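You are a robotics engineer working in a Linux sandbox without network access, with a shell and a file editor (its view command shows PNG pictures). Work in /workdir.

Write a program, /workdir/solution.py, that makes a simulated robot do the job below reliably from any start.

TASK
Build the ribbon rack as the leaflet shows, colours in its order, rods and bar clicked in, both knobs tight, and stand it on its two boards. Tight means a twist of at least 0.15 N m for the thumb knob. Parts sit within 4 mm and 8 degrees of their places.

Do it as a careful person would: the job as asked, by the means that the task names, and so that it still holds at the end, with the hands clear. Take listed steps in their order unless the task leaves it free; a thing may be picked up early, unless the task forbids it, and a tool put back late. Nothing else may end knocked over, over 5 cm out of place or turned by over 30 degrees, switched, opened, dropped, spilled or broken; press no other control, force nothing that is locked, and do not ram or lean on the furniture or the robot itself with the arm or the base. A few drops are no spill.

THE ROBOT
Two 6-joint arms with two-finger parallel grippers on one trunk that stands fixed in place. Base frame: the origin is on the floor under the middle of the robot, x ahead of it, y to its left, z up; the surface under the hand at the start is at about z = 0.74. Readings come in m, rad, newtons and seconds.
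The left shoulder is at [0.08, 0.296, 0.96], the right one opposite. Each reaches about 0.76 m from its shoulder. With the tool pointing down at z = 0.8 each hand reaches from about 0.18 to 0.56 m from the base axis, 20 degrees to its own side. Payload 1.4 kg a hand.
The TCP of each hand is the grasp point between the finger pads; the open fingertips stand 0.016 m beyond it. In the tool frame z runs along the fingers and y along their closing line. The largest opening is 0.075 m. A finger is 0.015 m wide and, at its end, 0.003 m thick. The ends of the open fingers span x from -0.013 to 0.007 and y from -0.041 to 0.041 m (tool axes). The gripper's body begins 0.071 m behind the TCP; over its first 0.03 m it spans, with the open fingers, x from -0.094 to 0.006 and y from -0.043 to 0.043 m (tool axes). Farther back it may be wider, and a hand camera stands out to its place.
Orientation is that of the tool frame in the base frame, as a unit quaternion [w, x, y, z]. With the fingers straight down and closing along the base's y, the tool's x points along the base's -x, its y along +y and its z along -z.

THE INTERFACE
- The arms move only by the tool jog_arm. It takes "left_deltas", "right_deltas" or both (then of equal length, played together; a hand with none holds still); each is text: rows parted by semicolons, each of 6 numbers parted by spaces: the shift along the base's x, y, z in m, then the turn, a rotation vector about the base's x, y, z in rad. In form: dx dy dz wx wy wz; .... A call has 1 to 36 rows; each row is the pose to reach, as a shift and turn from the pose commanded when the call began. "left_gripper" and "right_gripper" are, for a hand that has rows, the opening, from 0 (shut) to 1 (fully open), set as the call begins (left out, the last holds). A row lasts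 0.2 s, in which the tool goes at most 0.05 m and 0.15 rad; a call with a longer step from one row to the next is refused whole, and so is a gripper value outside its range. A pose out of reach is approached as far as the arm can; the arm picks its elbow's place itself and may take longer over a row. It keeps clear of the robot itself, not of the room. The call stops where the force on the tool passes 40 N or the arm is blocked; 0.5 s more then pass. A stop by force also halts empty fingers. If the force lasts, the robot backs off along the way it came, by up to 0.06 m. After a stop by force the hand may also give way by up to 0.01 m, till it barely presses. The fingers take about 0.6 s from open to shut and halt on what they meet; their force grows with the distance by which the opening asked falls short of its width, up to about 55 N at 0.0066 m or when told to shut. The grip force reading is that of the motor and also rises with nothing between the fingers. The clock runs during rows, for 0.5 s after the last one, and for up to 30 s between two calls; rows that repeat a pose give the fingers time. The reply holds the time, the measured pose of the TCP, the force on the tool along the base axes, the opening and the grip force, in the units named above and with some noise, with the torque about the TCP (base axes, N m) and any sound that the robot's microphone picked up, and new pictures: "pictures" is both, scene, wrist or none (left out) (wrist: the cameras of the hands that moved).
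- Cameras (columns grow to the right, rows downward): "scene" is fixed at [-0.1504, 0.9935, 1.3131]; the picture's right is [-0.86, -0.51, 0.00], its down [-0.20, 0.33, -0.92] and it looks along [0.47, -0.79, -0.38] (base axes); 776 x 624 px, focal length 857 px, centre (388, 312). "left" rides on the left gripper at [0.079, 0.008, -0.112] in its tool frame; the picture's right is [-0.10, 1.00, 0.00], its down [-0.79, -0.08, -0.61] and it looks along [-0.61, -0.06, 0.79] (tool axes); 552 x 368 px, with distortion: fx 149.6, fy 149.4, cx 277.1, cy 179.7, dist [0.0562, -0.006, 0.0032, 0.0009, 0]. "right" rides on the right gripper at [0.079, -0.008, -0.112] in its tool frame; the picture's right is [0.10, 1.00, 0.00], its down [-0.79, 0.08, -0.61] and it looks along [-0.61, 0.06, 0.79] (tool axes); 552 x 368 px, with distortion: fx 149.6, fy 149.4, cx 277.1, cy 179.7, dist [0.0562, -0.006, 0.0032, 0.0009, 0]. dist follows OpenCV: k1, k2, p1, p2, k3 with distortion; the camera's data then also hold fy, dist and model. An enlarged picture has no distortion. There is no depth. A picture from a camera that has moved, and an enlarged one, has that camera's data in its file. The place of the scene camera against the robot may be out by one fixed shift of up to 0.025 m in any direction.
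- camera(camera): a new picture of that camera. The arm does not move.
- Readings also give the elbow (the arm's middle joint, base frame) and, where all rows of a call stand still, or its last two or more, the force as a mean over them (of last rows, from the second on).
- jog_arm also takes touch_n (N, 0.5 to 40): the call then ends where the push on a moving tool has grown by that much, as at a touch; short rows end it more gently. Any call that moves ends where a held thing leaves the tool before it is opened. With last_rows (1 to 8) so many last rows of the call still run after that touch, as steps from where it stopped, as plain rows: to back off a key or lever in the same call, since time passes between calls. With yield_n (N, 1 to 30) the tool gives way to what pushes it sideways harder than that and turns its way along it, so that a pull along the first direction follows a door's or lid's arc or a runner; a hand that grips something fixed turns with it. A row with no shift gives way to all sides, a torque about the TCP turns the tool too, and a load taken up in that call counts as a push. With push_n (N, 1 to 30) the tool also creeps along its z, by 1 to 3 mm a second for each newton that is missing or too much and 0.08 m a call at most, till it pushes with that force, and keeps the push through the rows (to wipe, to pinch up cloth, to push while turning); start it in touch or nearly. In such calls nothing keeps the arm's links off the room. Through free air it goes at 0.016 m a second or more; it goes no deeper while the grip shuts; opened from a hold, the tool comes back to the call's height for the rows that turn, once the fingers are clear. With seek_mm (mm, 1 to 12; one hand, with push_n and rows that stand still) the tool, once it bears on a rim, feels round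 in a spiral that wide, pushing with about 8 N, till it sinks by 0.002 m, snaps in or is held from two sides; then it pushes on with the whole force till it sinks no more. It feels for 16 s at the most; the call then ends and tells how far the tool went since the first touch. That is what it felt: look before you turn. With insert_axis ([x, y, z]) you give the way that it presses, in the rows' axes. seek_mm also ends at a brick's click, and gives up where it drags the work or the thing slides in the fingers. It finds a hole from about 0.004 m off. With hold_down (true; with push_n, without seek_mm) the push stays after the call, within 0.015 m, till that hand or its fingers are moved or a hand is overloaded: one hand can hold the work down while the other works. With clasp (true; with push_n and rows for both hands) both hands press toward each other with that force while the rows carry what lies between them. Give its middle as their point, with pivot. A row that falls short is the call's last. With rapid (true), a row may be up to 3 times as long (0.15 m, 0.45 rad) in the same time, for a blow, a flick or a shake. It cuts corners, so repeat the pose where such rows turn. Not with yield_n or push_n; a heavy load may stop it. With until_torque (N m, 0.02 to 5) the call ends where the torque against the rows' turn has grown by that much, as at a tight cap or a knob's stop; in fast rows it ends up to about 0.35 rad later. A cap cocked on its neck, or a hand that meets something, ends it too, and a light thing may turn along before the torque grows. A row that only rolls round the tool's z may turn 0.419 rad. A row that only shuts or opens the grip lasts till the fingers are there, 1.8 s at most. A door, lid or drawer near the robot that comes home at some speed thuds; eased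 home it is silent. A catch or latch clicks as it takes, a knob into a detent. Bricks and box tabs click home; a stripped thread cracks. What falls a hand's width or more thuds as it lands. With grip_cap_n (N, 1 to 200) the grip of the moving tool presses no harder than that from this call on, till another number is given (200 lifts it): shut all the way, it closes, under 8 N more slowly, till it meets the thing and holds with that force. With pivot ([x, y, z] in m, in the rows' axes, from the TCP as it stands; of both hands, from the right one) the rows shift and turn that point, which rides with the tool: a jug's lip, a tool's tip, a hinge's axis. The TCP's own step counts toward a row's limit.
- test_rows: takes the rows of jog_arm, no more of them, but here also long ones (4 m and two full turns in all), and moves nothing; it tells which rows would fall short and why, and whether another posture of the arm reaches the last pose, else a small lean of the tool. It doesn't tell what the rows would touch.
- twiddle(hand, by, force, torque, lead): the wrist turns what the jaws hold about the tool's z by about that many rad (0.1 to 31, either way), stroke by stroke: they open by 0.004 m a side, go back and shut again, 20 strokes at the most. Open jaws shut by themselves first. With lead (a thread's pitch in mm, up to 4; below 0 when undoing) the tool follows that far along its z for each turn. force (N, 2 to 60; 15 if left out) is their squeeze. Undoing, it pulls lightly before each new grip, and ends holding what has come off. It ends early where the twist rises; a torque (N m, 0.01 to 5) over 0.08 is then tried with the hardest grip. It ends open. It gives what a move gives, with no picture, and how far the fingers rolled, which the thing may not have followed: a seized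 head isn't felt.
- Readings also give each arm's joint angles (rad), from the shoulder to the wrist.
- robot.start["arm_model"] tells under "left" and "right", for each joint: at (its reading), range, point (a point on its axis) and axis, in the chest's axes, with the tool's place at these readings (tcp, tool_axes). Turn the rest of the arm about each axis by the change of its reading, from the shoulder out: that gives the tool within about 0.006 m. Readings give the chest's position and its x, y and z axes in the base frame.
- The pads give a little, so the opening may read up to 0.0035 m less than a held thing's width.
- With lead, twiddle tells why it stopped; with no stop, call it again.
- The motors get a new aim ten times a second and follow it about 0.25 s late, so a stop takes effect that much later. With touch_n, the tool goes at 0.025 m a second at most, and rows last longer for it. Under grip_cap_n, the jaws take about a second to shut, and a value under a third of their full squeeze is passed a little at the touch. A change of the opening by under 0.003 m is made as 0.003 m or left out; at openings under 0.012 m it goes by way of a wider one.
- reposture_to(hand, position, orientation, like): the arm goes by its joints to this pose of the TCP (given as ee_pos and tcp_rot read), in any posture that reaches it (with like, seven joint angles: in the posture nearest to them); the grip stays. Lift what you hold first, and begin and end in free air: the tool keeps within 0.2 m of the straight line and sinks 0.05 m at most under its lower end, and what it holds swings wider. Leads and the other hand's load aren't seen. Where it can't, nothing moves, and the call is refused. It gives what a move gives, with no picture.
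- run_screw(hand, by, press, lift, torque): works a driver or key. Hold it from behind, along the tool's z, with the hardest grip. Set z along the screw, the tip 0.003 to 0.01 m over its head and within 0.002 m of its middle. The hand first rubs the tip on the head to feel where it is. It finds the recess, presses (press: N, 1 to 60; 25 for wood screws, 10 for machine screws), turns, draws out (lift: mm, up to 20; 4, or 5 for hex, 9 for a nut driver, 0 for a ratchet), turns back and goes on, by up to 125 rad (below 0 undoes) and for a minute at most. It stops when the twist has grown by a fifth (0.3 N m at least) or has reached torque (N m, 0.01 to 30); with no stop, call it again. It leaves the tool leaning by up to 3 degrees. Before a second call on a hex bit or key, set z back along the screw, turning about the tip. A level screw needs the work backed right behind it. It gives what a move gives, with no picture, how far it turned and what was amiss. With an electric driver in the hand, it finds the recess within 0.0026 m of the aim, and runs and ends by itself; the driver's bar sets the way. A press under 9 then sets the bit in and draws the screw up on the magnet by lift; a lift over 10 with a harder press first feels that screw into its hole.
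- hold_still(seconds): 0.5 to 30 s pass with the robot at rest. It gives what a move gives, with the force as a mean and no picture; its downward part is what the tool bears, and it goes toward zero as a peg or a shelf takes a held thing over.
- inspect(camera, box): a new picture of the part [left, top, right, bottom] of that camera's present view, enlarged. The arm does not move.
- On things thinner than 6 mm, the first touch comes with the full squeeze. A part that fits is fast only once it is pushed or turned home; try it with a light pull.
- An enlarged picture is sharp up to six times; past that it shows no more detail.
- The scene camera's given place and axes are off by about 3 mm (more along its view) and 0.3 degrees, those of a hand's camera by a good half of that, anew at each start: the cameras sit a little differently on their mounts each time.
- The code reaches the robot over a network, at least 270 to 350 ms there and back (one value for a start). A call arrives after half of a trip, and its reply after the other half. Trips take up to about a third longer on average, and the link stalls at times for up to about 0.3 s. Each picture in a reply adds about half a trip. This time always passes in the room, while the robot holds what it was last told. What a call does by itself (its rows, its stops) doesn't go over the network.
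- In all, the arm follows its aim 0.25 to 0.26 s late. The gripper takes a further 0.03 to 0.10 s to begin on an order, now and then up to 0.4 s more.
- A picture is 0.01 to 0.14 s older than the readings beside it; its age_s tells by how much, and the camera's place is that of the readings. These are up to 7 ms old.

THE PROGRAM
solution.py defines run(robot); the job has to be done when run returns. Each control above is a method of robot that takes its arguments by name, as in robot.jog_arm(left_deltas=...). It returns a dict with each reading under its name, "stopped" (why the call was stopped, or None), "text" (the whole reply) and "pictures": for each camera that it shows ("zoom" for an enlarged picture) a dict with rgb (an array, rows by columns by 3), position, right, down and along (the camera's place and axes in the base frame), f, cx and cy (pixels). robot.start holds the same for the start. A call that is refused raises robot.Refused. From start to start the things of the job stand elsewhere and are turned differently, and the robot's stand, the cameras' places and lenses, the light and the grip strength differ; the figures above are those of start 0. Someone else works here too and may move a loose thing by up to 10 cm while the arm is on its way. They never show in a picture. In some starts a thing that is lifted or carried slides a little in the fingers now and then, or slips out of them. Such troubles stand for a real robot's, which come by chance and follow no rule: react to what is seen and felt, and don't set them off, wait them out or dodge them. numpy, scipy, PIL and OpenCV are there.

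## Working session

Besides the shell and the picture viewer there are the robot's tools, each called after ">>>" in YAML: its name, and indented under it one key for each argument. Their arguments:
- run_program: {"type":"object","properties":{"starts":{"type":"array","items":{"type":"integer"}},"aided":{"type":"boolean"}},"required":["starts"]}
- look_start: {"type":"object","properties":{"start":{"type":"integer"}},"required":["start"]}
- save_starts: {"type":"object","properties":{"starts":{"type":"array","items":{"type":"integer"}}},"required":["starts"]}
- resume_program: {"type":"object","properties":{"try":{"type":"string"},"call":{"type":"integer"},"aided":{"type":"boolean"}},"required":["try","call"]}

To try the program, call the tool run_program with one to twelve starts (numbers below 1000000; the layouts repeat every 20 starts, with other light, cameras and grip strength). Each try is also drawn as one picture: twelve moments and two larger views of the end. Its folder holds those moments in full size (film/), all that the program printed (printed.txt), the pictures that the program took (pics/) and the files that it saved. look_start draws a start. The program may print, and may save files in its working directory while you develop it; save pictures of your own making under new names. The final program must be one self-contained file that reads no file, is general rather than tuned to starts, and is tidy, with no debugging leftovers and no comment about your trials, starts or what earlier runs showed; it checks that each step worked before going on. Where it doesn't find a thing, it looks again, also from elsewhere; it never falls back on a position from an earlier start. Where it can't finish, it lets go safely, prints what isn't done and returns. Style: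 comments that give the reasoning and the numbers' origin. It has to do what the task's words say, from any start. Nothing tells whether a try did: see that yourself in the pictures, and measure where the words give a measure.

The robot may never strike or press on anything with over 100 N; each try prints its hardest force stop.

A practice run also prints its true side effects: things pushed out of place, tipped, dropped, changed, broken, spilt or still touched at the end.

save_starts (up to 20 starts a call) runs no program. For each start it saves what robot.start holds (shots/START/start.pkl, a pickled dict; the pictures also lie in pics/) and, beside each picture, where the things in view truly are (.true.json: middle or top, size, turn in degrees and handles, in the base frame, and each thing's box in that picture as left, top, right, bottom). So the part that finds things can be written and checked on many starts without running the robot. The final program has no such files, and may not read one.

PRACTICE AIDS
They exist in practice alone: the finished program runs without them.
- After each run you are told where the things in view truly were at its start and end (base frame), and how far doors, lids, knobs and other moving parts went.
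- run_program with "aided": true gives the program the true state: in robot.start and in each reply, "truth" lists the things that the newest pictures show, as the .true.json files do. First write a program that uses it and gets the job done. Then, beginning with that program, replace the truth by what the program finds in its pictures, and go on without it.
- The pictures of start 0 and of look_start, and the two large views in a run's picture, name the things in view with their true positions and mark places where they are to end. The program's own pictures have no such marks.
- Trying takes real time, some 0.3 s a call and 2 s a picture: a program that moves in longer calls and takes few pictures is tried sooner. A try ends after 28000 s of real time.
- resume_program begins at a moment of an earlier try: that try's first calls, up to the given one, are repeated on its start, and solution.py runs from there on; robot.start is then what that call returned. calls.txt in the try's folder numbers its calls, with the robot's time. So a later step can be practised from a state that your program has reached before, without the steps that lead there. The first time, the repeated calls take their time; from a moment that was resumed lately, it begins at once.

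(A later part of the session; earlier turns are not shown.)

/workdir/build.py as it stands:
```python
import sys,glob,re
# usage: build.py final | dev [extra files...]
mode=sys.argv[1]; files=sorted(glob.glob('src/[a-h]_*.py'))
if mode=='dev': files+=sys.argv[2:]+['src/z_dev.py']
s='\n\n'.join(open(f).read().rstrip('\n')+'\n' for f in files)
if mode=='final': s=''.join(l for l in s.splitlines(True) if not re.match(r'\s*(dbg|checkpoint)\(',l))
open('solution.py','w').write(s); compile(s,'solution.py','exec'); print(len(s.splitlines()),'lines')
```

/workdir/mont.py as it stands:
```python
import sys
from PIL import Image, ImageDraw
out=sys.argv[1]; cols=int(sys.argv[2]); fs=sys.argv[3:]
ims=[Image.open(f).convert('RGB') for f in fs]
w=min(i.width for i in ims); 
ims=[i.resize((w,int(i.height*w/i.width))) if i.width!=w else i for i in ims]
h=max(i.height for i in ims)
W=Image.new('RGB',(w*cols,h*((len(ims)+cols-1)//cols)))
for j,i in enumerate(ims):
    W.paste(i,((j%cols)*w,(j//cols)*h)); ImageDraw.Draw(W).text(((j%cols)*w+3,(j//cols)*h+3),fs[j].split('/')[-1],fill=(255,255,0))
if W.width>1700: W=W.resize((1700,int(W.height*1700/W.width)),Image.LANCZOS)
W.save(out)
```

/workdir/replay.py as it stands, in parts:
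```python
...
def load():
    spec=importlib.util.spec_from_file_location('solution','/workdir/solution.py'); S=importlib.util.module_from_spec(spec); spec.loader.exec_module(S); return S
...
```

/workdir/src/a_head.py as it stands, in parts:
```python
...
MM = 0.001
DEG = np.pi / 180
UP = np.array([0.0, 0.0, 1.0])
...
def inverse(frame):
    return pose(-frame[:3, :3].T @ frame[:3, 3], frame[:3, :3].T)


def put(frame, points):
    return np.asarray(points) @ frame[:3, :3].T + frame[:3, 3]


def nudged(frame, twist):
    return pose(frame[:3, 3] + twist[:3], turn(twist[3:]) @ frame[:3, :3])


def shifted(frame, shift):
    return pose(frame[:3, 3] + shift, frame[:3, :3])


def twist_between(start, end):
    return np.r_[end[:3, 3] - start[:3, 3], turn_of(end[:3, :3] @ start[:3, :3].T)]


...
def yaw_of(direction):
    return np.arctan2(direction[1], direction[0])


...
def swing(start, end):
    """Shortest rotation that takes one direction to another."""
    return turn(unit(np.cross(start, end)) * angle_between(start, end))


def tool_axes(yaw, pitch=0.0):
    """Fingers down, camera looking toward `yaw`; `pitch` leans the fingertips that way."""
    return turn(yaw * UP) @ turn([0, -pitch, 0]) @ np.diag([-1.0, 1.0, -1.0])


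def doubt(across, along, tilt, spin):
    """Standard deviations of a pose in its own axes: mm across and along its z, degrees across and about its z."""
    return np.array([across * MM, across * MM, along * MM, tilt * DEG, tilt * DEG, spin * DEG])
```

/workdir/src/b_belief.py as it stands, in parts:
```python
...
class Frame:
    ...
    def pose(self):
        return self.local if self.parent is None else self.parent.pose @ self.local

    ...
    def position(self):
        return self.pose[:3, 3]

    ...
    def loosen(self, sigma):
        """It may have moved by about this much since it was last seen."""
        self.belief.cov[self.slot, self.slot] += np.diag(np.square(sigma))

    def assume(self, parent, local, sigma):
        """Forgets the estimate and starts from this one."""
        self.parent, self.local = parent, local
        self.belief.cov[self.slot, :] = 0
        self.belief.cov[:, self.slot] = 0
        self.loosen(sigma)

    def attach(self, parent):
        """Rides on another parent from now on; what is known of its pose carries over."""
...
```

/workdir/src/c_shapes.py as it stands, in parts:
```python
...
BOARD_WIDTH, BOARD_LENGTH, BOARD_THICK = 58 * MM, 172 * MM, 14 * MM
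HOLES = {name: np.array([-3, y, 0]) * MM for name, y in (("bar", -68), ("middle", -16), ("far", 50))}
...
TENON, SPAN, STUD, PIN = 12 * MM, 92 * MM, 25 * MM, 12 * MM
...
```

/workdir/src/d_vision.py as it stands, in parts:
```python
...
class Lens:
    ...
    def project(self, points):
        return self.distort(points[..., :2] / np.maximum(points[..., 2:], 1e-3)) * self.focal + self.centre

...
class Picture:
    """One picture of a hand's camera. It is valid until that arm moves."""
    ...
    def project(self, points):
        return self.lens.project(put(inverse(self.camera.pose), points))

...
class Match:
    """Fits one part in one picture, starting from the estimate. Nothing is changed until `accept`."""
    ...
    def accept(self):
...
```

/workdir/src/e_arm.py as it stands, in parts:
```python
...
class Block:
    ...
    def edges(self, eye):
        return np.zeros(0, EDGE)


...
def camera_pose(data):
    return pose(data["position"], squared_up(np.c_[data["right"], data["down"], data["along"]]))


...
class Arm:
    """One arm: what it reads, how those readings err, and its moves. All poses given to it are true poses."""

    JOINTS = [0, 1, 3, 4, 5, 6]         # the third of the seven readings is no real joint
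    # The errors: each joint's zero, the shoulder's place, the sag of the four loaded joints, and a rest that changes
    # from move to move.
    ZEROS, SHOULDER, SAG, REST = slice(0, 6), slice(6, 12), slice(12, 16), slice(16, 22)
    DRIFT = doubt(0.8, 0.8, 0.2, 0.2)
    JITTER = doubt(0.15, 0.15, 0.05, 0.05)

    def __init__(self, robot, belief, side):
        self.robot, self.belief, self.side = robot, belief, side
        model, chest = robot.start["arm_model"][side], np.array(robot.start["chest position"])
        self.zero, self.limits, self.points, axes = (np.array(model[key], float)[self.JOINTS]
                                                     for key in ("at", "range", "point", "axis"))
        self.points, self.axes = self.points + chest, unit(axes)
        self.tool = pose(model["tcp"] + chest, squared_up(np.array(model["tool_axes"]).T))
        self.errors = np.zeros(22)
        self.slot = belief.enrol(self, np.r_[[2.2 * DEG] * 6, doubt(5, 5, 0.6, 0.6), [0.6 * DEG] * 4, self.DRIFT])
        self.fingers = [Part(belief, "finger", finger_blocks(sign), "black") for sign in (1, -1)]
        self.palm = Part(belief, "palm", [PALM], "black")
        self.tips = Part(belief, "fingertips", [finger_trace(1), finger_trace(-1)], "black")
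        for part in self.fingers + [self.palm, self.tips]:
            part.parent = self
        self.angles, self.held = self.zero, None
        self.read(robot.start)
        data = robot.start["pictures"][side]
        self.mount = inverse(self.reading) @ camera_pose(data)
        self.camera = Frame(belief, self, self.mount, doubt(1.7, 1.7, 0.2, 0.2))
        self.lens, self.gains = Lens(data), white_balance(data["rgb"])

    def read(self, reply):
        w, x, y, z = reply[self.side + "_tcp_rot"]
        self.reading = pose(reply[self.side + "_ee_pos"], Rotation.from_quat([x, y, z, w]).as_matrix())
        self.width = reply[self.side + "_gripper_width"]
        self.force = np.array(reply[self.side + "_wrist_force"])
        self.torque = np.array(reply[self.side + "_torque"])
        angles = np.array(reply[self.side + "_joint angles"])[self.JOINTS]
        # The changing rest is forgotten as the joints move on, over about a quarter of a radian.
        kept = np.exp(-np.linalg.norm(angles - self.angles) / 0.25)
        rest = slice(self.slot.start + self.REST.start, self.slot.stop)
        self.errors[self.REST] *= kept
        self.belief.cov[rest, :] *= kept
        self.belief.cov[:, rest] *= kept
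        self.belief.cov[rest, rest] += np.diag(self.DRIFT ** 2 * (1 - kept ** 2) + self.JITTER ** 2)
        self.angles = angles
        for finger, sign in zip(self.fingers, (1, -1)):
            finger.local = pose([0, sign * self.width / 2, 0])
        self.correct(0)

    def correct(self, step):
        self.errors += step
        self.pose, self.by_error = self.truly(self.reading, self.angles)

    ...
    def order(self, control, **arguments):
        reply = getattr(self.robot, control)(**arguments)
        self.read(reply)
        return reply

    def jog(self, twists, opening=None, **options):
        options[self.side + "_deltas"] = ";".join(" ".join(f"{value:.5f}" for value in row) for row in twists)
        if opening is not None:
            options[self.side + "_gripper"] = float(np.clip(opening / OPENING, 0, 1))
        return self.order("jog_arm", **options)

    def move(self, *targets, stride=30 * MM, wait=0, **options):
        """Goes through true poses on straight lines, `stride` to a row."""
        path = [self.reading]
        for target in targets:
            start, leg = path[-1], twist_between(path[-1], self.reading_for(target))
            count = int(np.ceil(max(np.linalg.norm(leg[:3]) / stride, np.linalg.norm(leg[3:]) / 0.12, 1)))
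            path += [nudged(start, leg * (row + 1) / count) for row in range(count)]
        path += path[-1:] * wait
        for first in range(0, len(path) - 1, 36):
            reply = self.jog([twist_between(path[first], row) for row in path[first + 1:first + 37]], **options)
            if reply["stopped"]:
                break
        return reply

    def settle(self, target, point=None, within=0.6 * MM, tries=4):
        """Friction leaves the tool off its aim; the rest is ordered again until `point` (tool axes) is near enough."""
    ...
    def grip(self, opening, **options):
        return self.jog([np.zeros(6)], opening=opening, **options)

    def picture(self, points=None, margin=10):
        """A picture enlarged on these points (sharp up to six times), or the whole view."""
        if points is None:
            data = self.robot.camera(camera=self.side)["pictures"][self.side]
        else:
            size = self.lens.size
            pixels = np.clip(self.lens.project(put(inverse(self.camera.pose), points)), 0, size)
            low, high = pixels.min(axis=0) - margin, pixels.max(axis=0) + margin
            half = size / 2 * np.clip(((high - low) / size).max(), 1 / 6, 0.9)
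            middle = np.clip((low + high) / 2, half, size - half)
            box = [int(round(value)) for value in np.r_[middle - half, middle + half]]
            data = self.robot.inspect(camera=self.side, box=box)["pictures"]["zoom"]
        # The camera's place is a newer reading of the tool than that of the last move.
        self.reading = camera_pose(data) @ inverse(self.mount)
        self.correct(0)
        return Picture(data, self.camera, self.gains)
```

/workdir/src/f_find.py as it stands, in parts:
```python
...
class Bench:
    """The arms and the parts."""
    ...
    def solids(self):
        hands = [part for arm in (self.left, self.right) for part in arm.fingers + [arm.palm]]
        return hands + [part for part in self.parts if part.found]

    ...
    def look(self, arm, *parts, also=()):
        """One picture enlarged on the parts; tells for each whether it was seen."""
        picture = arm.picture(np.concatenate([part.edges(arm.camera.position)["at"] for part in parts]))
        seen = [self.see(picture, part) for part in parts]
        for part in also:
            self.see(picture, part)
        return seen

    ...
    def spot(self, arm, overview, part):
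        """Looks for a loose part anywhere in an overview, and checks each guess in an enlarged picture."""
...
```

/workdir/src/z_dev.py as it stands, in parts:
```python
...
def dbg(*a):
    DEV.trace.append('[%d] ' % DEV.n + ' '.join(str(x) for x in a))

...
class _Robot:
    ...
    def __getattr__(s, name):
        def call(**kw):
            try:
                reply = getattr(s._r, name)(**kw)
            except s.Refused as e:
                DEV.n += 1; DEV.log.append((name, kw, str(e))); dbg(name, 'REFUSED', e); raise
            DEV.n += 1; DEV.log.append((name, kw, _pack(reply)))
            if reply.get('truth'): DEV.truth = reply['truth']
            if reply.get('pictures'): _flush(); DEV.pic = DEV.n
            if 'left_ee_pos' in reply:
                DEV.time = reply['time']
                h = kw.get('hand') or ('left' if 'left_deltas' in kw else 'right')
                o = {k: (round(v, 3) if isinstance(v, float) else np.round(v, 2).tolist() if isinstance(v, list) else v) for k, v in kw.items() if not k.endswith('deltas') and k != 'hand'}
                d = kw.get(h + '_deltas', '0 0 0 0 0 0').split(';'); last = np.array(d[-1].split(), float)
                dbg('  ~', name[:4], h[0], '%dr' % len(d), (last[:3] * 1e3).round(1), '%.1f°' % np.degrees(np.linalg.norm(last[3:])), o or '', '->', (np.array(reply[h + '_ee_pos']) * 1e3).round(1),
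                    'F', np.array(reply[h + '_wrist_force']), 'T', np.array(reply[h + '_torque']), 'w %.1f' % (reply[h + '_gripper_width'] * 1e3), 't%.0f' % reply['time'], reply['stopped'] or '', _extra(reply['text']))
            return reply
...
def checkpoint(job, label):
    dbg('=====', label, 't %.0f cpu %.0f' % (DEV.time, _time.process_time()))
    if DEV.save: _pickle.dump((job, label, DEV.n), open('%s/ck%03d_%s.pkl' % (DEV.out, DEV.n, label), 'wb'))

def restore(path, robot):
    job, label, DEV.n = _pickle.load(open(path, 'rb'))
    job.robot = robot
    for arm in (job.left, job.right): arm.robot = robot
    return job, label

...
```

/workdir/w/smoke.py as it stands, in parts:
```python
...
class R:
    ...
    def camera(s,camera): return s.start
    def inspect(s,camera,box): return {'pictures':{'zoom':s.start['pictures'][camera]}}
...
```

View /workdir/w/m.png

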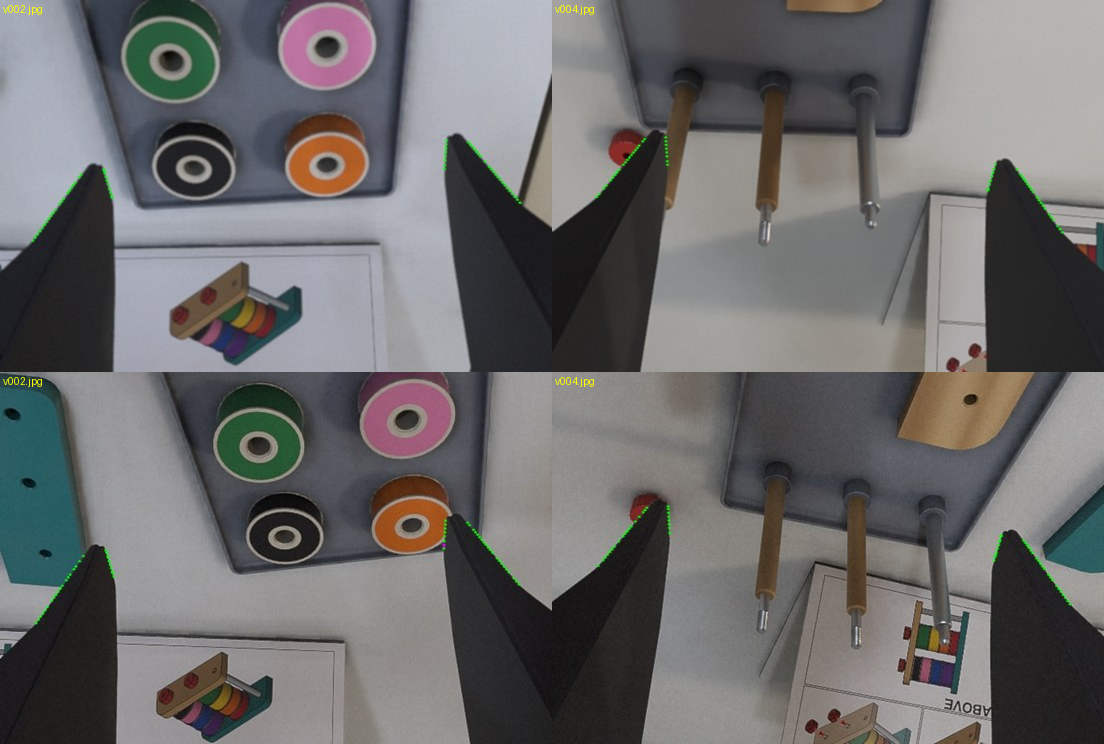

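```bash
cd /workdir && python - <<'EOF'
s=open('src/e_arm.py').read()
s=s.replace("doubt(1.7, 1.7, 0.2, 0.2))","doubt(1.5, 3, 0.2, 0.2))")
s=s.replace("self.angles, self.held = self.zero, None","self.angles, self.held, self.shots = self.zero, None, 1")
a=s.index("        if points is None:\n            data"); 
s=s[:a]+'''        for _ in range(4):
            if points is None:
                data = self.robot.camera(camera=self.side)["pictures"][self.side]
            else:
                data = self.robot.inspect(camera=self.side, box=self.box(points, margin))["pictures"]["zoom"]
            # A picture is a little older than the camera's place that comes with it, so the arm has to be at rest.
            mount = inverse(self.reading) @ camera_pose(data)
            if np.linalg.norm(mount[:3, 3] - self.mount[:3, 3]) < 1.5 * MM:
                break
            self.order("hold_still", seconds=0.7)
        self.shots += 1
        self.mount = nudged(self.mount, twist_between(self.mount, mount) / self.shots)
        self.reading = camera_pose(data) @ inverse(self.mount)
        self.correct(0)
        return Picture(data, self.camera, self.gains)

    def box(self, points, margin):
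        size = self.lens.size
        pixels = np.clip(self.lens.project(put(inverse(self.camera.pose), points)), 0, size)
        low, high = pixels.min(axis=0) - margin, pixels.max(axis=0) + margin
        half = size / 2 * np.clip(((high - low) / size).max(), 1 / 6, 0.9)
        middle = np.clip((low + high) / 2, half, size - half)
        return [int(round(value)) for value in np.r_[middle - half, middle + half]]
'''
s=s.replace("JITTER = doubt(0.15, 0.15, 0.05, 0.05)","PLAY = doubt(0.4, 0.2, 0.06, 0.08)      # the gears' play, at each move")
s=s.replace("self.JITTER ** 2)","self.PLAY ** 2 * min(1, moved / 0.005))")
s=s.replace("        kept = np.exp(-np.linalg.norm(angles - self.angles) / 0.25)","        moved = np.linalg.norm(angles - self.angles)\n        kept = np.exp(-moved / 0.25)")
s=s.replace("stride=30 * MM, wait=0,","stride=30 * MM, wait=3,")
open('src/e_arm.py','w').write(s)
EOF
cat > w/t3.py <<'EOF'
def survey(b):
    for arm, y in ((b.left, .22), (b.right, -.22)):
        arm.move(pose([.3, y, .99], tool_axes(0, 12 * DEG)), wait=5)
        m = Match(arm.picture(arm.tips.edges(0*UP)["at"]), arm.tips, [])
        if m.quality > .5: m.accept()
    o = b.left.picture()
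    for part in [b.base, *b.rolls.values()]: b.spot(b.left, o, part)
    o = b.right.picture()
    b.look(b.right, b.base)
    for part in [b.lid, *b.rods, b.bar, *b.knobs]: b.spot(b.right, o, part)
    b.rods.sort(key=lambda r: -r.position[1])

def azim(arm, p): return yaw_of(p - arm.points[0])

def put_rod(b, rod, hole, mode):
    arm = b.right
    G = lambda: pose(rod.position + 67 * MM * UP, tool_axes(0, 22 * DEG))
    arm.move(shifted(arm.pose, (0.96 - arm.pose[2, 3]) * UP), shifted(G(), [-.06, 0, .1]), opening=30 * MM)
    b.look(arm, rod)
    arm.move(shifted(G(), [-.035, 0, .01])); b.look(arm, rod)
    arm.settle(G()); b.look(arm, rod); arm.settle(G(), tries=2)
    arm.grip(0)
    rod.attach(arm); rod.loosen(doubt(1, .5, 1, 0))
    arm.move(shifted(arm.pose, 30 * MM * UP), stride=8 * MM)
    b.look(arm, rod)
    def target(gap):
        h = put(b.base.pose, HOLES[hole] + [0, 0, BOARD_THICK + TENON + gap])
        want = tool_axes(30 * DEG, 22 * DEG)
        axes = swing(want @ rod.local[:3, 2], b.base.axis) @ want
        return pose(h - axes @ rod.local[:3, 3], axes)
    arm.move(shifted(arm.pose, [-.04, 0, .02]), shifted(target(40 * MM), [0, -.05, 0]), target(30 * MM))
    b.look(arm, b.base, rod)
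    tip = put(rod.local, [0, 0, -TENON])
    for k in range(3):
        arm.settle(target(4 * MM), tip, tries=3)
        b.look(arm, b.base, rod)
        off = put(b.base.pose, HOLES[hole] + [0, 0, BOARD_THICK]) - put(arm.pose, put(rod.local, [0, 0, -TENON]))
        dbg('off', off * 1e3)
        if np.linalg.norm(off[:2]) < .8 * MM: break
    p = arm.picture(put(rod.pose, [0, 0, -TENON])[None]); Match(p, rod, b.solids()); Match(p, b.base, b.solids())
    depth = lambda: dbg('depth', (put(inverse(b.base.pose), rod.position) - HOLES[hole] - BOARD_THICK * UP) * 1e3)
    if mode == 0:
        arm.move(target(-14 * MM), stride=3 * MM, touch_n=6, wait=0); depth()
        arm.jog([np.zeros(6)] * 8, push_n=20, insert_axis=[0, 0, -1]) if 0 else None
        for k in range(4):
            r = arm.jog([np.r_[0, 0, -3 * MM, 0, 0, 0]] * 3); depth()
            if 'click' in r['text'] or r['stopped']: break
    else:
        arm.jog([np.zeros(6)] * 10, push_n=(20, 30)[mode - 1], seek_mm=3, insert_axis=[0, 0, -1]); depth()
    b.look(arm, b.base, rod)
    arm.order('hold_still', seconds=.5)
    arm.grip(30 * MM); rod.attach(b.base)
    arm.move(shifted(arm.pose, 70 * MM * UP), stride=15 * MM)
    rod.assume(b.base, pose(HOLES[hole] + BOARD_THICK * UP), doubt(.2, 1, .5, 0)); b.base.loosen(doubt(2, 0, 0, 2))
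    b.look(arm, b.base, rod)

def run(robot):
    b = Bench(robot); survey(b)
    for mode, (rod, hole) in enumerate(((b.bar, 'bar'), (b.rods[0], 'middle'), (b.rods[1], 'far'))):
        checkpoint(b, hole); put_rod(b, rod, hole, mode)
    checkpoint(b, 'rolls')
EOF
python build.py dev w/t3.py; python - <<'EOF'
import json,glob,numpy as np
o=[];o2=[]
for i in range(20):
    T={}
    for c in ('scene','left','right'):
        for t in json.load(open(f'/workdir/shots/{i}/pics/000_{c}.true.json'))['things']: T[(t['name'],tuple(t['centre']))]=t
    g=lambda n:[t for t in T.values() if t['name']==n]
    if g('rod tray') and g('guide bar'):
        t=g('rod tray')[0]; a=np.radians(t['yaw']+90); R=np.array([[np.cos(a),np.sin(a)],[-np.sin(a),np.cos(a)]])
        o.append(np.r_[R@(np.array(g('guide bar')[0]['centre'][:2])-t['centre'][:2]),R@(np.array(g('closing board')[0]['centre'][:2])-t['centre'][:2]),t['size']]*1e3)
    if g('reel tray') and len(g('ribbon roll'))==8: o2.append((np.mean([t['centre'] for t in g('ribbon roll')],0)-g('reel tray')[0]['centre'])*1e3)
print(len(o),np.mean(o,0).round(1),np.std(o,0).round(1),np.mean(o2,0).round(1),np.std(o2,0).round(1))
EOF
```

```text
1082 lines
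4 [112.   55.  -34.1  37.2 180.  300.   18. ] [0.1 0.1 0.3 0.3 0.  0.  0. ] [-0.1  0.  10.3] [0.3 0.3 0. ]
```

>>> run_program:
  starts: [14]
  aided: true

```text
start 14: the program ran to its end; ended at 177 s after 105 calls; force stops 0; side effects: none; picture: runs/010_start14/film.png
truly, at the start (base frame, m): rack end board middle [0.343, 0.007, 0.747], turned -67.0 degrees; closing board middle [0.307, -0.209, 0.751], turned -88.0 degrees; ribbon roll middle [0.311, 0.169, 0.753], turned -90.0 degrees; ribbon roll middle [0.475, 0.252, 0.755], turned -90.0 degrees; ribbon roll middle [0.229, 0.253, 0.756], turned -90.0 degrees; ribbon roll middle [0.393, 0.168, 0.757], turned -90.0 degrees; ribbon roll middle [0.311, 0.253, 0.757], turned -90.0 degrees; ribbon roll middle [0.229, 0.169, 0.756], turned -90.0 degrees; ribbon roll middle [0.393, 0.252, 0.755], turned -90.0 degrees; ribbon roll middle [0.475, 0.168, 0.753], turned -90.0 degrees; reel rod middle [0.454, -0.242, 0.81], turned -88.0 degrees; thumb knob middle [0.289, -0.419, 0.747], turned -146.0 degrees; reel rod middle [0.455, -0.297, 0.81], turned -88.0 degrees; thumb knob middle [0.514, -0.342, 0.747], turned -72.0 degrees; guide bar middle [0.452, -0.187, 0.804], turned -88.0 degrees; reel tray middle [0.352, 0.211, 0.745], turned -90.0 degrees
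truly, at the end (base frame, m): rack end board middle [0.345, 0.009, 0.747], turned -66.0 degrees; closing board middle [0.307, -0.209, 0.751], turned -89.0 degrees; ribbon roll middle [0.311, 0.169, 0.753], turned -90.0 degrees; ribbon roll middle [0.475, 0.252, 0.755], turned -90.0 degrees; ribbon roll middle [0.229, 0.253, 0.756], turned -90.0 degrees; ribbon roll middle [0.393, 0.168, 0.757], turned -90.0 degrees; ribbon roll middle [0.311, 0.253, 0.757], turned -90.0 degrees; ribbon roll middle [0.229, 0.169, 0.756], turned -90.0 degrees; ribbon roll middle [0.393, 0.252, 0.755], turned -90.0 degrees; ribbon roll middle [0.475, 0.168, 0.753], turned -90.0 degrees; reel rod middle [0.329, 0.005, 0.808], turned -54.0 degrees; reel rod middle [0.39, 0.031, 0.808], turned -56.0 degrees; thumb knob middle [0.514, -0.342, 0.747], turned -72.0 degrees; guide bar middle [0.282, -0.016, 0.801], turned -58.0 degrees; reel tray middle [0.352, 0.211, 0.745], turned -90.0 degrees; rack leaflet middle [0.657, 0.078, 0.873], turned -93.0 degrees
calls 105 pics 49 cpu 6
```

```bash
cd /workdir && sed -i "s/'F', np.array(reply\[h + '_wrist_force'\]), 'T', np.array(reply\[h + '_torque'\]), /'F', np.array(reply[h + '_wrist_force']).round(0), *(('T', np.array(reply[h + '_torque'])) if name == 'twiddle' or abs(np.array(reply[h + '_torque'])).max() > .12 else ()), /" src/z_dev.py; sed -n '/===== bar/,$p' runs/010_start14/trace.txt | grep -v took | sed 's/ T \[[^]]*\]//; s/  */ /g' | cut -c1-330 | awk '/===== middle/{f=1} {if(!f || /depth|off|push|seek|sound/ ) print}'
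```

```text
[22] ===== bar t 6 cpu 3
[23] ~ jog_ r 9r [ 96.3 36.8 -68.8] 9.7° {'right_gripper': 0.4} -> [ 395.2 -182.4 922.4] F [ 0.7 -0.3 -0.3] w 30.0 t21 
[24] match guide bar q 0.82 n 172 s 1.3 mm [ 2.3 -1.6 1.5] deg [-0. 0.1 -3. ] f 770
[25] ~ jog_ r 7r [ 26.6 -3.2 -90. ] 0.3° -> [ 423.7 -186.1 834.2] F [ 0.5 -0.4 0.7] w 30.0 t24 
[26] match guide bar q 0.80 n 181 s 2.6 mm [ 4.7 -1.1 -1.3] deg [ 0.1 -0.2 4.6] f 544
[27] ~ jog_ r 5r [ 37.1 -1.4 -12.9] 0.9° -> [ 459.5 -187.6 820.1] F [ 0.1 -0.3 0.2] w 30.0 t26 
[28] ~ jog_ r 4r [1. 0.2 1.2] 0.4° -> [ 461.2 -187.2 821. ] F [-0.9 -0.8 0.8] w 30.0 t28 
[29] ~ jog_ r 4r [-0.8 -0.2 0.3] 0.3° -> [ 460.8 -187.2 820.1] F [ 0.5 -0.6 0.3] w 30.0 t29 
[30] ~ jog_ r 4r [-0.4 -0.2 1.2] 0.2° -> [ 460.4 -187. 820.1] F [ 0.2 0.2 -0.5] w 30.0 t31 
[31] match guide bar q 0.75 n 188 s 1.7 mm [-1.5 0.6 1.1] deg [ 0. -0.3 1.3] f 470
[32] ~ jog_ r 4r [-1.7 0.3 2.2] 0.4° -> [ 457.5 -187.5 821.1] F [ 0.5 -0.3 -0.5] w 30.0 t33 
[33] ~ jog_ r 4r [1.3 0.7 1.2] 0.2° -> [ 459.2 -187.2 823.8] F [-0.5 -0.1 0.6] w 30.0 t35 
[34] ~ jog_ r 1r [0. 0. 0.] 0.0° {'right_gripper': 0.0} -> [ 459.6 -186.9 824. ] F [-0.7 0.4 0. ] w 9.3 t36 
[35] ~ jog_ r 7r [-0.5 0.2 30.2] 0.0° -> [ 456.5 -187.3 849.4] F [ 0.8 -0.4 -1.3] w 9.3 t38 
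[36] match guide bar q 0.86 n 128 s 2.3 mm [-1.7 0.8 -0.9] deg [ 0.2 1.4 -2.3] f 475
[37] ~ jog_ r 13r [-170. 169. 11.] 30.1° -> [287.4 -18.4 865.8] F [-1. -0.2 -0.9] w 9.3 t42 
[38] match teal board q 0.91 n 197 s 2.7 mm [-1.8 3.8 4.6] deg [ 0.7 -0.1 -0.2] f 344
[38] match guide bar q 0.95 n 94 s 1.1 mm [-0.2 -0.1 0.3] deg [ 0.2 -0.2 -1.5] f 344
[39] ~ jog_ r 4r [ -2.2 3.2 -27.3] 0.9° -> [287.6 -13.6 838.6] F [ 0.4 -0.3 0.1] w 9.3 t45 
[40] ~ jog_ r 4r [-2.1 -1.6 -0.5] 0.3° -> [284.3 -17.4 834.9] F [-0.1 0.6 -0.4] w 9.3 t46 
[41] ~ jog_ r 4r [1.3 2.2 3.2] 0.6° -> [286. -14. 839.1] F [-0.1 0.3 -0.9] w 9.3 t48 
[42] match teal board q 0.96 n 211 s 1.4 mm [-0.6 -0.6 1.1] deg [ 0. -0. -0.1] f 377
[42] match guide bar q 0.93 n 105 s 1.0 mm [ 0. -0.1 -0. ] deg [-0.1 -0. -0.4] f 377
[42] off [-0.82 -2.18 -3.86]
[43] ~ jog_ r 4r [-0.7 -1.8 0.1] 0.3° -> [284.6 -15.6 839. ] F [ 0.3 0.8 -0.2] w 9.3 t50 
[44] match teal board q 0.97 n 204 s 0.1 mm [0. 0. 0.] deg [-0. 0. -0.] f 382
[44] match guide bar q 0.93 n 107 s 0.6 mm [ 0. -0. -0.] deg [-0. -0. -0.] f 382
[44] off [ 0.79 0.04 -3.76]
[45] match guide bar q 0.89 n 108 s 2.1 mm [-0.2 -0.3 0.2] deg [ 0.1 -0.3 -0.6] f 904
[45] match teal board q 0.75 n 303 s 0.4 mm [ 0. -0. -0.] deg [-0. -0. 0.] f 904
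[46] ~ jog_ r 6r [ 0.6 0.2 -17.9] 0.2° {'touch_n': 6} -> [285.2 -15.3 825. ] F [1. 0.8 0.2] w 9.3 t54 
[46] depth [-0.32 0.41 2.3 ]
[47] ~ jog_ r 3r [ 0. 0. -3.] 0.0° -> [285.6 -15.3 823.2] F [0. 0.1 1. ] w 9.3 t55 
[47] depth [-0.13 0.76 0.54]
[48] ~ jog_ r 3r [ 0. 0. -3.] 0.0° -> [285.8 -15.4 823.1] F [-0.5 -0.3 2.9] w 9.3 t57 
[48] depth [0.03 0.91 0.46]
[49] ~ jog_ r 3r [ 0. 0. -3.] 0.0° -> [286.1 -14.7 822.9] F [-1.5 -0.8 5.4] w 9.3 t58 
[49] depth [-0.59 1.76 0.27]
[50] ~ jog_ r 3r [ 0. 0. -3.] 0.0° -> [287.2 -13.4 822.7] F [-1.6 -1.2 5.7] w 9.3 t60 
[50] depth [-1.51 3.69 0.12]
[51] match teal board q 0.86 n 213 s 1.4 mm [-0.1 -0.9 -0.1] deg [-0.1 0. -0.3] f 394
[51] match guide bar q 0.79 n 98 s 9.1 mm [ 0.4 -0.6 0.5] deg [-0.6 -0.3 3.5] f 394
[52] ~ hold r 1r [0. 0. 0.] 0.0° {'seconds': 0.5} -> [287.3 -13.4 822.7] F [-0.8 -0.5 5.9] w 9.3 t62 
[53] ~ jog_ r 1r [0. 0. 0.] 0.0° {'right_gripper': 0.4} -> [286.9 -13.9 823.4] F [0. 0. 0.1] w 30.3 t63 
[54] ~ jog_ r 8r [ 0.1 -0.9 70.6] 0.0° -> [284.8 -18.1 880.1] F [-0.4 0.1 0.5] w 30.3 t66 
[55] match teal board q 0.91 n 255 s 0.5 mm [-0.1 -0. 0.4] deg [-0.1 -0. -0.1] f 480
[55] match guide bar q 0.94 n 134 s 1.5 mm [-0.1 -0.2 0.5] deg [-0.3 0.6 0. ] f 480
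[73] off [-0.34 0.08 -3.39]
[75] ~ jog_ r 10r [0. 0. 0.] 0.0° {'push_n': 20, 'seek_mm': 3, 'insert_axis': [0, 0, -1]} -> [331.3 5.1 820.9] F [-2. -2. 9.4] w 10.5 t114 the right tool went since the first touch: [0.0006, 0.0012, -0.0001]
[75] depth [-0.15 3.16 -0.03]
[98] off [-0.08 0.49 -2.67]
[100] ~ jog_ r 10r [0. 0. 0.] 0.0° {'push_n': 30, 'seek_mm': 3, 'insert_axis': [0, 0, -1]} -> [389.5 31.1 818.3] F [-2.4 -1.9 9.5] w 10.5 t171 the right tool went since the first touch: [0.0003, 0.0008, -0.0002]
[100] depth [-0.52 2.97 -0.76]
```

```bash
cd /workdir && python - <<'EOF'
import pickle
L=pickle.load(open('/workdir/runs/010_start14/log.pkl','rb'))
for i in (75,): print(i,L[i][2]['text'][:1500]); print([k for k in L[i][2]])
for i,l in enumerate(L):
    if isinstance(l[2],dict) and any(w in l[2]['text'] for w in ('sound','click','heard','micro')): print(i,l[2]['text'][:100])
for t in L[-1][2]['truth']:
    if 'rod' in t['name'] or 'bar' in t['name'] or 'leaf' in t['name']: print(t)
EOF
sed -n '/^\[74\]/,/^\[80\]/p' runs/010_start14/trace.txt | cut -c1-200; cd runs/010_start14; python ../../mont.py ../../w/m.png 3 v036.jpg v044.jpg v045.jpg v074.jpg v076.jpg v105.jpg
```

```text
75 time: 114.3
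left_ee_pos: [0.2992, 0.2198, 0.99]
left_tcp_rot: [0.104, -0.001, 0.995, -0.001]
left_wrist_force: [0.5, 0.2, 0.5]
left_mean force: [0.08, 0.01, 0.04]
left_torque: [-0.03, -0.02, -0.03]
left_gripper_width: 0.075
left_gripper_force: 0.1
left_joint angles: [0.311, -0.099, 0.0, 1.864, 1.178, 1.634, 0.305]
left_elbow: [0.0539, 0.302, 1.2229]
right_ee_pos: [0.3313, 0.0051, 0.8209]
right_tcp_rot: [0.196, -0.258, 0.945, 0.044]
right_wrist_force: [-2.0, -2.0, 9.4]
right_mean force: [-1.41, -1.52, 7.96]
right_torque: [-0.1, 0.16, 0.03]
right_gripper_width: 0.0105
right_gripper_force: 56.4
right_joint angles: [0.871, 0.49, 0.0, 1.876, 0.398, 1.719, 0.312]
right_elbow: [0.153, -0.1889, 1.1931]
right joints allow a turn about the tool's z of: [1.745, -2.443]
the right tool went since the first touch: [0.0006, 0.0012, -0.0001]
chest position: [-0.0001, 0.0001, 0.9599]
chest axes: [[1.0, 0.0, 0.0001], [0.0, 1.0, 0.0], [-0.0001, 0.0, 1.0]]
['stopped', 'text', 'time', 'left_ee_pos', 'left_tcp_rot', 'left_wrist_force', 'left_mean force', 'left_torque', 'left_gripper_width', 'left_gripper_force', 'left_joint angles', 'left_elbow', 'right_ee_pos', 'right_tcp_rot', 'right_wrist_force', 'right_mean force', 'right_torque', 'right_gripper_width', 'right_gripper_force', 'right_joint angles', 'right_elbow', "right joints allow a turn about the tool's z of", 'the right tool went since the first touch', 'chest position', 'chest axes', 'truth', 'pictures']
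{'name': 'reel rod', 'centre': [0.329, 0.005, 0.808], 'size': [0.012, 0.012, 0.129], 'yaw': -54.0, 'tilt': 0, 'foot_top_z': [0.743, 0.872]}
{'name': 'reel rod', 'centre': [0.39, 0.031, 0.808], 'size': [0.012, 0.012, 0.129], 'yaw': -56.0, 'tilt': 0, 'foot_top_z': [0.743, 0.872]}
{'name': 'guide bar', 'centre': [0.282, -0.016, 0.801], 'size': [0.011, 0.011, 0.116], 'yaw': -58.0, 'tilt': 0, 'foot_top_z': [0.743, 0.859]}
[74]     match rod q 0.64 n 72 s 1.7 mm [-0.4 -0.2  0.5] deg [ 0.3 -0.3  0.7] f 903
[74]     match teal board q 0.70 n 132 s 0.2 mm [ 0.  0. -0.] deg [-0. -0.  0.] f 903
[75]   ~ jog_ r 10r [0. 0. 0.] 0.0° {'push_n': 20, 'seek_mm': 3, 'insert_axis': [0, 0, -1]} -> [331.3   5.1 820.9] F [-2.  -2.   9.4] T [-0.1   0.16  0.03] w 10.5 t114  the right tool went since the f
[75] depth [-0.15  3.16 -0.03]
[76]     match teal board q 0.95 n 179 s 1.5 mm [ 0.9 -0.4 -0.2] deg [-0.   0.1 -0.2] f 251
[76]       took teal board [342.    8.4 740.7] yaw -66.4 tilt 0.0
[76]     match rod q 0.62 n 46 s 1.1 mm [ 0.1 -0.1  0. ] deg [-0.1  0.   0.2] f 251
[76]       took rod [328.2   6.4 754.8] yaw 108.7 tilt 1.2
[77]   ~ hold r 1r [0. 0. 0.] 0.0° {'seconds': 0.5} -> [331.3   5.2 820.8] F [-1.5 -1.7  8.9] T [-0.15  0.15 -0.01] w 10.5 t116  
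[78]   ~ jog_ r 1r [0. 0. 0.] 0.0° {'right_gripper': 0.4} -> [331.1   5.  822.1] F [ 0.5  0.6 -0.2] T [-0.01 -0.01 -0.01] w 29.7 t118  
[79]   ~ jog_ r 8r [ 0.2 -0.9 70.4] 0.0°  -> [328.6   0.5 870. ] F [ 0.1 -0.1  0. ] T [-0.02  0.01  0.  ] w 29.7 t120  
[80]     match teal board q 0.92 n 201 s 0.4 mm [0.3 0.4 0.2] deg [-0.  0.  0.] f 308
```

View /workdir/w/m.png

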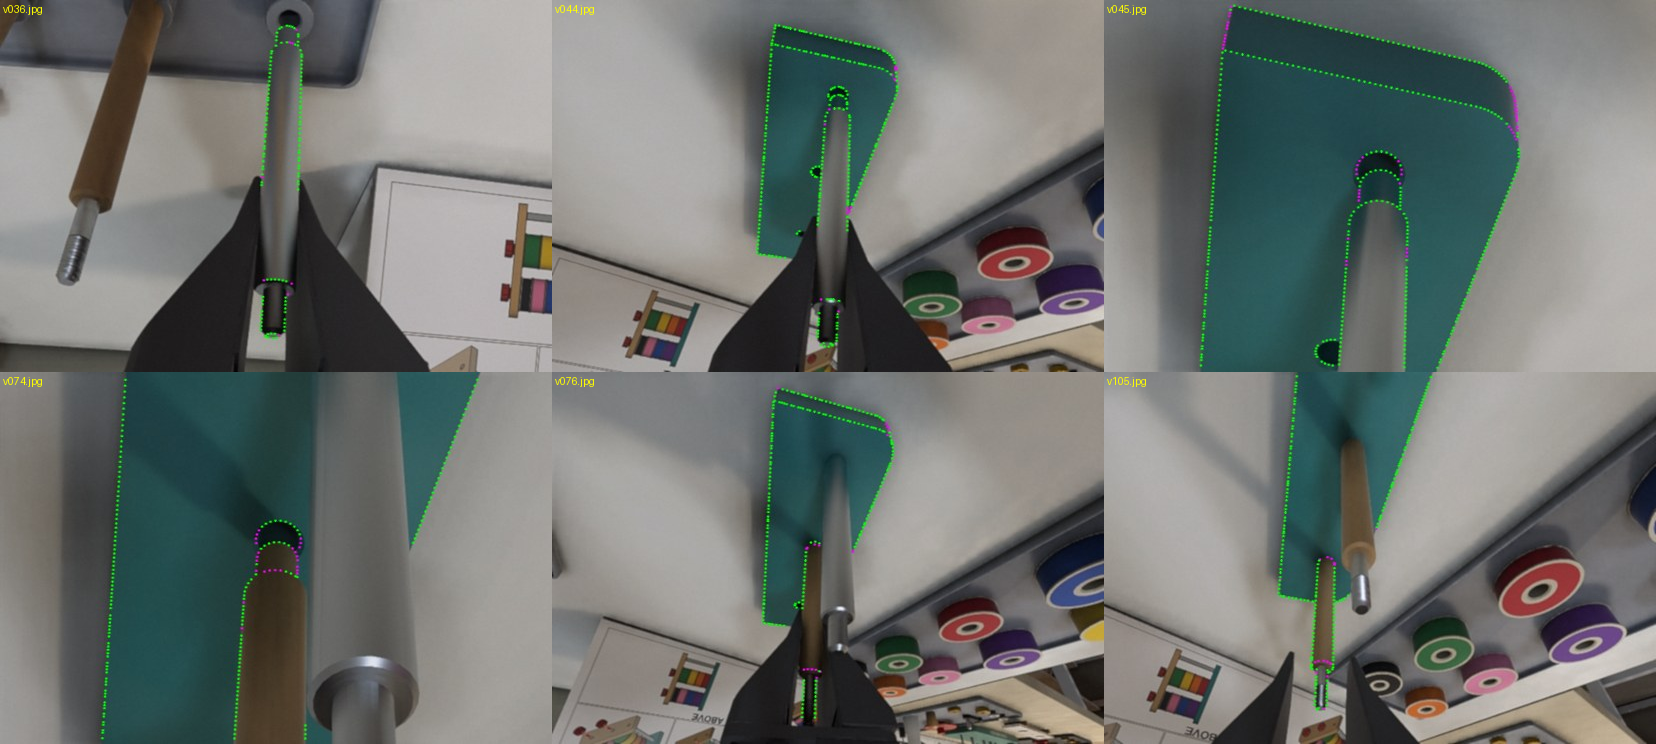

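```bash
cd /workdir && ls runs/010_start14/ck*; python - <<'EOF'
s=open('w/t3.py').read()
a=s.index("    if mode == 0:"); b=s.index("    b.look(arm, b.base, rod)\n    arm.order('hold")
s=s[:a]+'''    start = arm.pose
    def depth(): dbg('depth', (put(inverse(b.base.pose), rod.position) - HOLES[hole] - BOARD_THICK * UP) * 1e3, 'turn', np.degrees(twist_between(start, arm.pose)[3:]))
    arm.move(target(-13 * MM), stride=3 * MM, touch_n=6, wait=0); depth()
    if mode == 1:
        for f in (12, 16, 20, 25, 30):
            try: r = arm.jog([np.zeros(6)] * 10, push_n=f, insert_axis=[0, 0, -1])
            except b.robot.Refused: r = arm.jog([np.zeros(6)] * 10, push_n=f)
            depth()
            if 'click' in r['text'] or r['stopped']: break
    else:
        for k in range(9):
            e = twist_between(arm.pose, start); e[2] = -5 * MM
            r = arm.jog([e] * 3); depth()
            if 'click' in r['text'] or r['stopped']: break
'''+s[b:]
s=s[:s.index("def run(")]+'''def run(robot):
    b, label = restore('/workdir/runs/010_start14/ck055_middle.pkl', robot)
    for mode, (rod, hole) in enumerate(((b.bar, 'bar'), (b.rods[0], 'middle'), (b.rods[1], 'far'))):
        if mode: put_rod(b, rod, hole, mode)
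    checkpoint(b, 'rolls')
'''
open('w/t3.py','w').write(s)
EOF
python build.py dev w/t3.py
```

```text
runs/010_start14/ck022_bar.pkl
runs/010_start14/ck055_middle.pkl
runs/010_start14/ck080_far.pkl
runs/010_start14/ck105_rolls.pkl
1088 lines
```

>>> resume_program:
  try: "010_start14"
  call: 55
  aided: true

```text
start 14: the program ran to its end; ended at 186 s after 74 calls; force stops 1, the hardest at 40 N; side effects: rack rod1 is still touched; picture: runs/011_start14/film.png
truly, at the start (base frame, m): rack end board middle [0.343, 0.007, 0.747], turned -67.0 degrees; closing board middle [0.307, -0.209, 0.751], turned -88.0 degrees; ribbon roll middle [0.311, 0.169, 0.753], turned -90.0 degrees; ribbon roll middle [0.475, 0.252, 0.755], turned -90.0 degrees; ribbon roll middle [0.229, 0.253, 0.756], turned -90.0 degrees; ribbon roll middle [0.393, 0.168, 0.757], turned -90.0 degrees; ribbon roll middle [0.311, 0.253, 0.757], turned -90.0 degrees; ribbon roll middle [0.229, 0.169, 0.756], turned -90.0 degrees; ribbon roll middle [0.393, 0.252, 0.755], turned -90.0 degrees; ribbon roll middle [0.475, 0.168, 0.753], turned -90.0 degrees; reel rod middle [0.454, -0.242, 0.81], turned -88.0 degrees; thumb knob middle [0.289, -0.419, 0.747], turned -146.0 degrees; reel rod middle [0.455, -0.297, 0.81], turned -88.0 degrees; thumb knob middle [0.514, -0.342, 0.747], turned -72.0 degrees; guide bar middle [0.452, -0.187, 0.804], turned -88.0 degrees; reel tray middle [0.352, 0.211, 0.745], turned -90.0 degrees
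truly, at the end (base frame, m): rack end board middle [0.381, 0.068, 0.747], turned -68.0 degrees; closing board middle [0.307, -0.209, 0.751], turned -88.0 degrees; ribbon roll middle [0.311, 0.169, 0.753], turned -90.0 degrees; ribbon roll middle [0.475, 0.252, 0.755], turned -90.0 degrees; ribbon roll middle [0.229, 0.253, 0.756], turned -90.0 degrees; ribbon roll middle [0.393, 0.169, 0.757], turned -90.0 degrees; ribbon roll middle [0.311, 0.253, 0.757], turned -90.0 degrees; ribbon roll middle [0.229, 0.169, 0.756], turned -90.0 degrees; ribbon roll middle [0.393, 0.253, 0.755], turned -90.0 degrees; ribbon roll middle [0.475, 0.168, 0.753], turned -90.0 degrees; reel rod middle [0.365, 0.065, 0.807], turned -50.0 degrees; reel rod middle [0.383, 0.023, 0.817], turned -15.0 degrees; thumb knob middle [0.514, -0.342, 0.747], turned -72.0 degrees; guide bar middle [0.317, 0.045, 0.801], turned -80.0 degrees; reel tray middle [0.352, 0.211, 0.745], turned -90.0 degrees; rack leaflet middle [0.657, 0.078, 0.873], turned -93.0 degrees
calls 129 pics 21 cpu 2
```

```bash
cd /workdir && grep -v took runs/011_start14/trace.txt | sed 's/ T \[[^]]*\]//; s/  */ /g' | cut -c1-260 | awk '/ off /{f=1} {if(f) print}' | awk '/touch_n/{g=1} /0.4}/{g=0} {if(g|| /off/) print}'
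```

```text
[73] off [-0.47 -0.1 -2.6 ]
[75] ~ jog_ r 6r [ -0.6 -0.2 -15.7] 0.2° {'touch_n': 6} -> [331. 3.4 822.7] F [-0. -1. 0.] w 10.5 t98 
[75] depth [1.06 0.53 2.34] turn [ 0.21 -0.16 -0.08]
[76] ~ jog_ r 10r [0. 0. 0.] 0.0° {'push_n': 12, 'insert_axis': [0, 0, -1]} -> [332.7 5.3 818.8] F [-2. -2. 9.] w 10.5 t101 
[76] depth [-0.22 3.81 -1.42] turn [ 0.79 -0.88 0.39]
[77] ~ jog_ r 10r [0. 0. 0.] 0.0° {'push_n': 16, 'insert_axis': [0, 0, -1]} -> [336.1 8.6 817. ] F [-4. -3. 16.] w 10.5 t104 heard: snap
[77] depth [-2.21 9.55 -3.11] turn [ 1.56 -1.84 0.24]
[78] ~ jog_ r 10r [0. 0. 0.] 0.0° {'push_n': 20, 'insert_axis': [0, 0, -1]} -> [343.6 17. 816.2] F [-4. -4. 20.] w 10.5 t106 
[78] depth [-7.99 22.26 -3.66] turn [ 3.33 -3.53 0.32]
[79] ~ jog_ r 10r [0. 0. 0.] 0.0° {'push_n': 25, 'insert_axis': [0, 0, -1]} -> [357.5 31.3 815.2] F [-5. -4. 24.] w 10.8 t109 
[79] depth [-17.06 45.51 -3.92] turn [ 6.33 -6.97 0.27]
[80] ~ jog_ r 10r [0. 0. 0.] 0.0° {'push_n': 30, 'insert_axis': [0, 0, -1]} -> [379.6 52.3 813.2] F [-5. -4. 25.] w 10.8 t112 
[80] depth [-29.05 81.3 -4.18] turn [ 10.37 -12.39 0.23]
[81] match teal board q 0.00 n 32 s 0.0 mm [0. 0. 0.] deg [0. 0. 0.] f 197
[81] match rod unseen 0
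[82] ~ hold r 1r [0. 0. 0.] 0.0° {'seconds': 0.5} -> [379.7 52.3 813.2] F [-5. -4. 25.] w 10.8 t114 
[105] off [ 1.28 0.61 -2.1 ]
[109] off [ 0.93 -0.15 -4.66]
[113] off [ 1.23 0.59 -4. ]
[115] ~ jog_ r 6r [ 0.7 0.7 -17.1] 0.3° {'touch_n': 6} -> [390.2 30.6 830.8] F [-1. -0. -0.] w 10.5 t166 stopped in row 6 (right hand): the force on the tool changed by as much as was asked; the commanded pose now lies on the row's line, as far along as the to
[115] depth [-0.82 0.1 11.1 ] turn [ 0.42 -0.49 0.16]
[116] ~ jog_ r 3r [-0.3 -0.9 -5. ] 0.7° -> [390.7 30. 830.6] F [0. 1. 1.] w 10.5 t168 stops so far: 1, the hardest at 40 N
[116] depth [ 0.04 0.2 10.93] turn [ 0.31 -0.41 0.03]
[117] ~ jog_ r 3r [-0.8 -0.3 -5. ] 0.5° -> [391. 30.1 830.3] F [-1. -1. 2.] w 10.5 t169 stops so far: 1, the hardest at 40 N
[117] depth [ 0.02 0.1 10.59] turn [ 0.19 -0.06 0.13]
[118] ~ jog_ r 3r [-1.1 -0.4 -5. ] 0.2° -> [390.9 30.3 830.1] F [-1. -1. 7.] w 10.5 t171 stops so far: 1, the hardest at 40 N
[118] depth [-0.2 0.1 10.41] turn [ 0.19 -0.06 0.13]
[119] ~ jog_ r 3r [-1. -0.6 -5. ] 0.2° -> [390.3 31. 829.9] F [-2. -0. 9.] w 10.5 t172 stops so far: 1, the hardest at 40 N
[119] depth [-0.93 0.05 10.19] turn [ 0.18 -0.3 -0.12]
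[120] ~ jog_ r 3r [-0.4 -1.2 -5. ] 0.4° -> [392. 31. 829.3] F [-1. -2. 10.] w 10.5 t174 stops so far: 1, the hardest at 40 N
[120] depth [-0.23 2. 9.62] turn [ 0.29 -0.61 -0.24]
[121] ~ jog_ r 3r [-2.1 -1.2 -5. ] 0.7° -> [391.9 31.5 829.2] F [-2. -1. 11.] w 10.5 t175 stops so far: 1, the hardest at 40 N
[121] depth [-0.91 2.14 9.5 ] turn [ 0.45 -0.6 0.16]
[122] ~ jog_ r 3r [-2. -1.7 -5. ] 0.8° -> [392.3 32.1 829. ] F [-1. -2. 12.] w 10.5 t176 stops so far: 1, the hardest at 40 N
[122] depth [-1.29 3. 9.3 ] turn [ 0.53 -0.8 0.04]
[123] ~ jog_ r 3r [-2.4 -2.3 -5. ] 1.0° -> [392.7 32. 828.8] F [-2. -2. 13.] w 10.5 t178 stops so far: 1, the hardest at 40 N
[123] depth [-1.33 3.25 9.12] turn [ 0.74 -0.63 -0.02]
[124] ~ jog_ r 3r [-2.8 -2.2 -5. ] 1.0° -> [393.1 32.5 828.5] F [-2. -3. 14.] w 10.5 t180 stops so far: 1, the hardest at 40 N
[124] depth [-1.58 3.94 8.8 ] turn [ 0.75 -0.75 0.08]
[125] match teal board q 0.32 n 109 s 1.8 mm [-2.3 2.6 0.2] deg [ 0. 0.1 -2.5] f 230
[125] match rod q 0.66 n 61 s 1.7 mm [ 0. 0. -0.1] deg [-0. 0.2 -5.2] f 230
[126] ~ hold r 1r [0. 0. 0.] 0.0° {'seconds': 0.5} -> [393.2 32.6 828.5] F [-2. -3. 14.] w 10.5 t181 stops so far: 1, the hardest at 40 N
```

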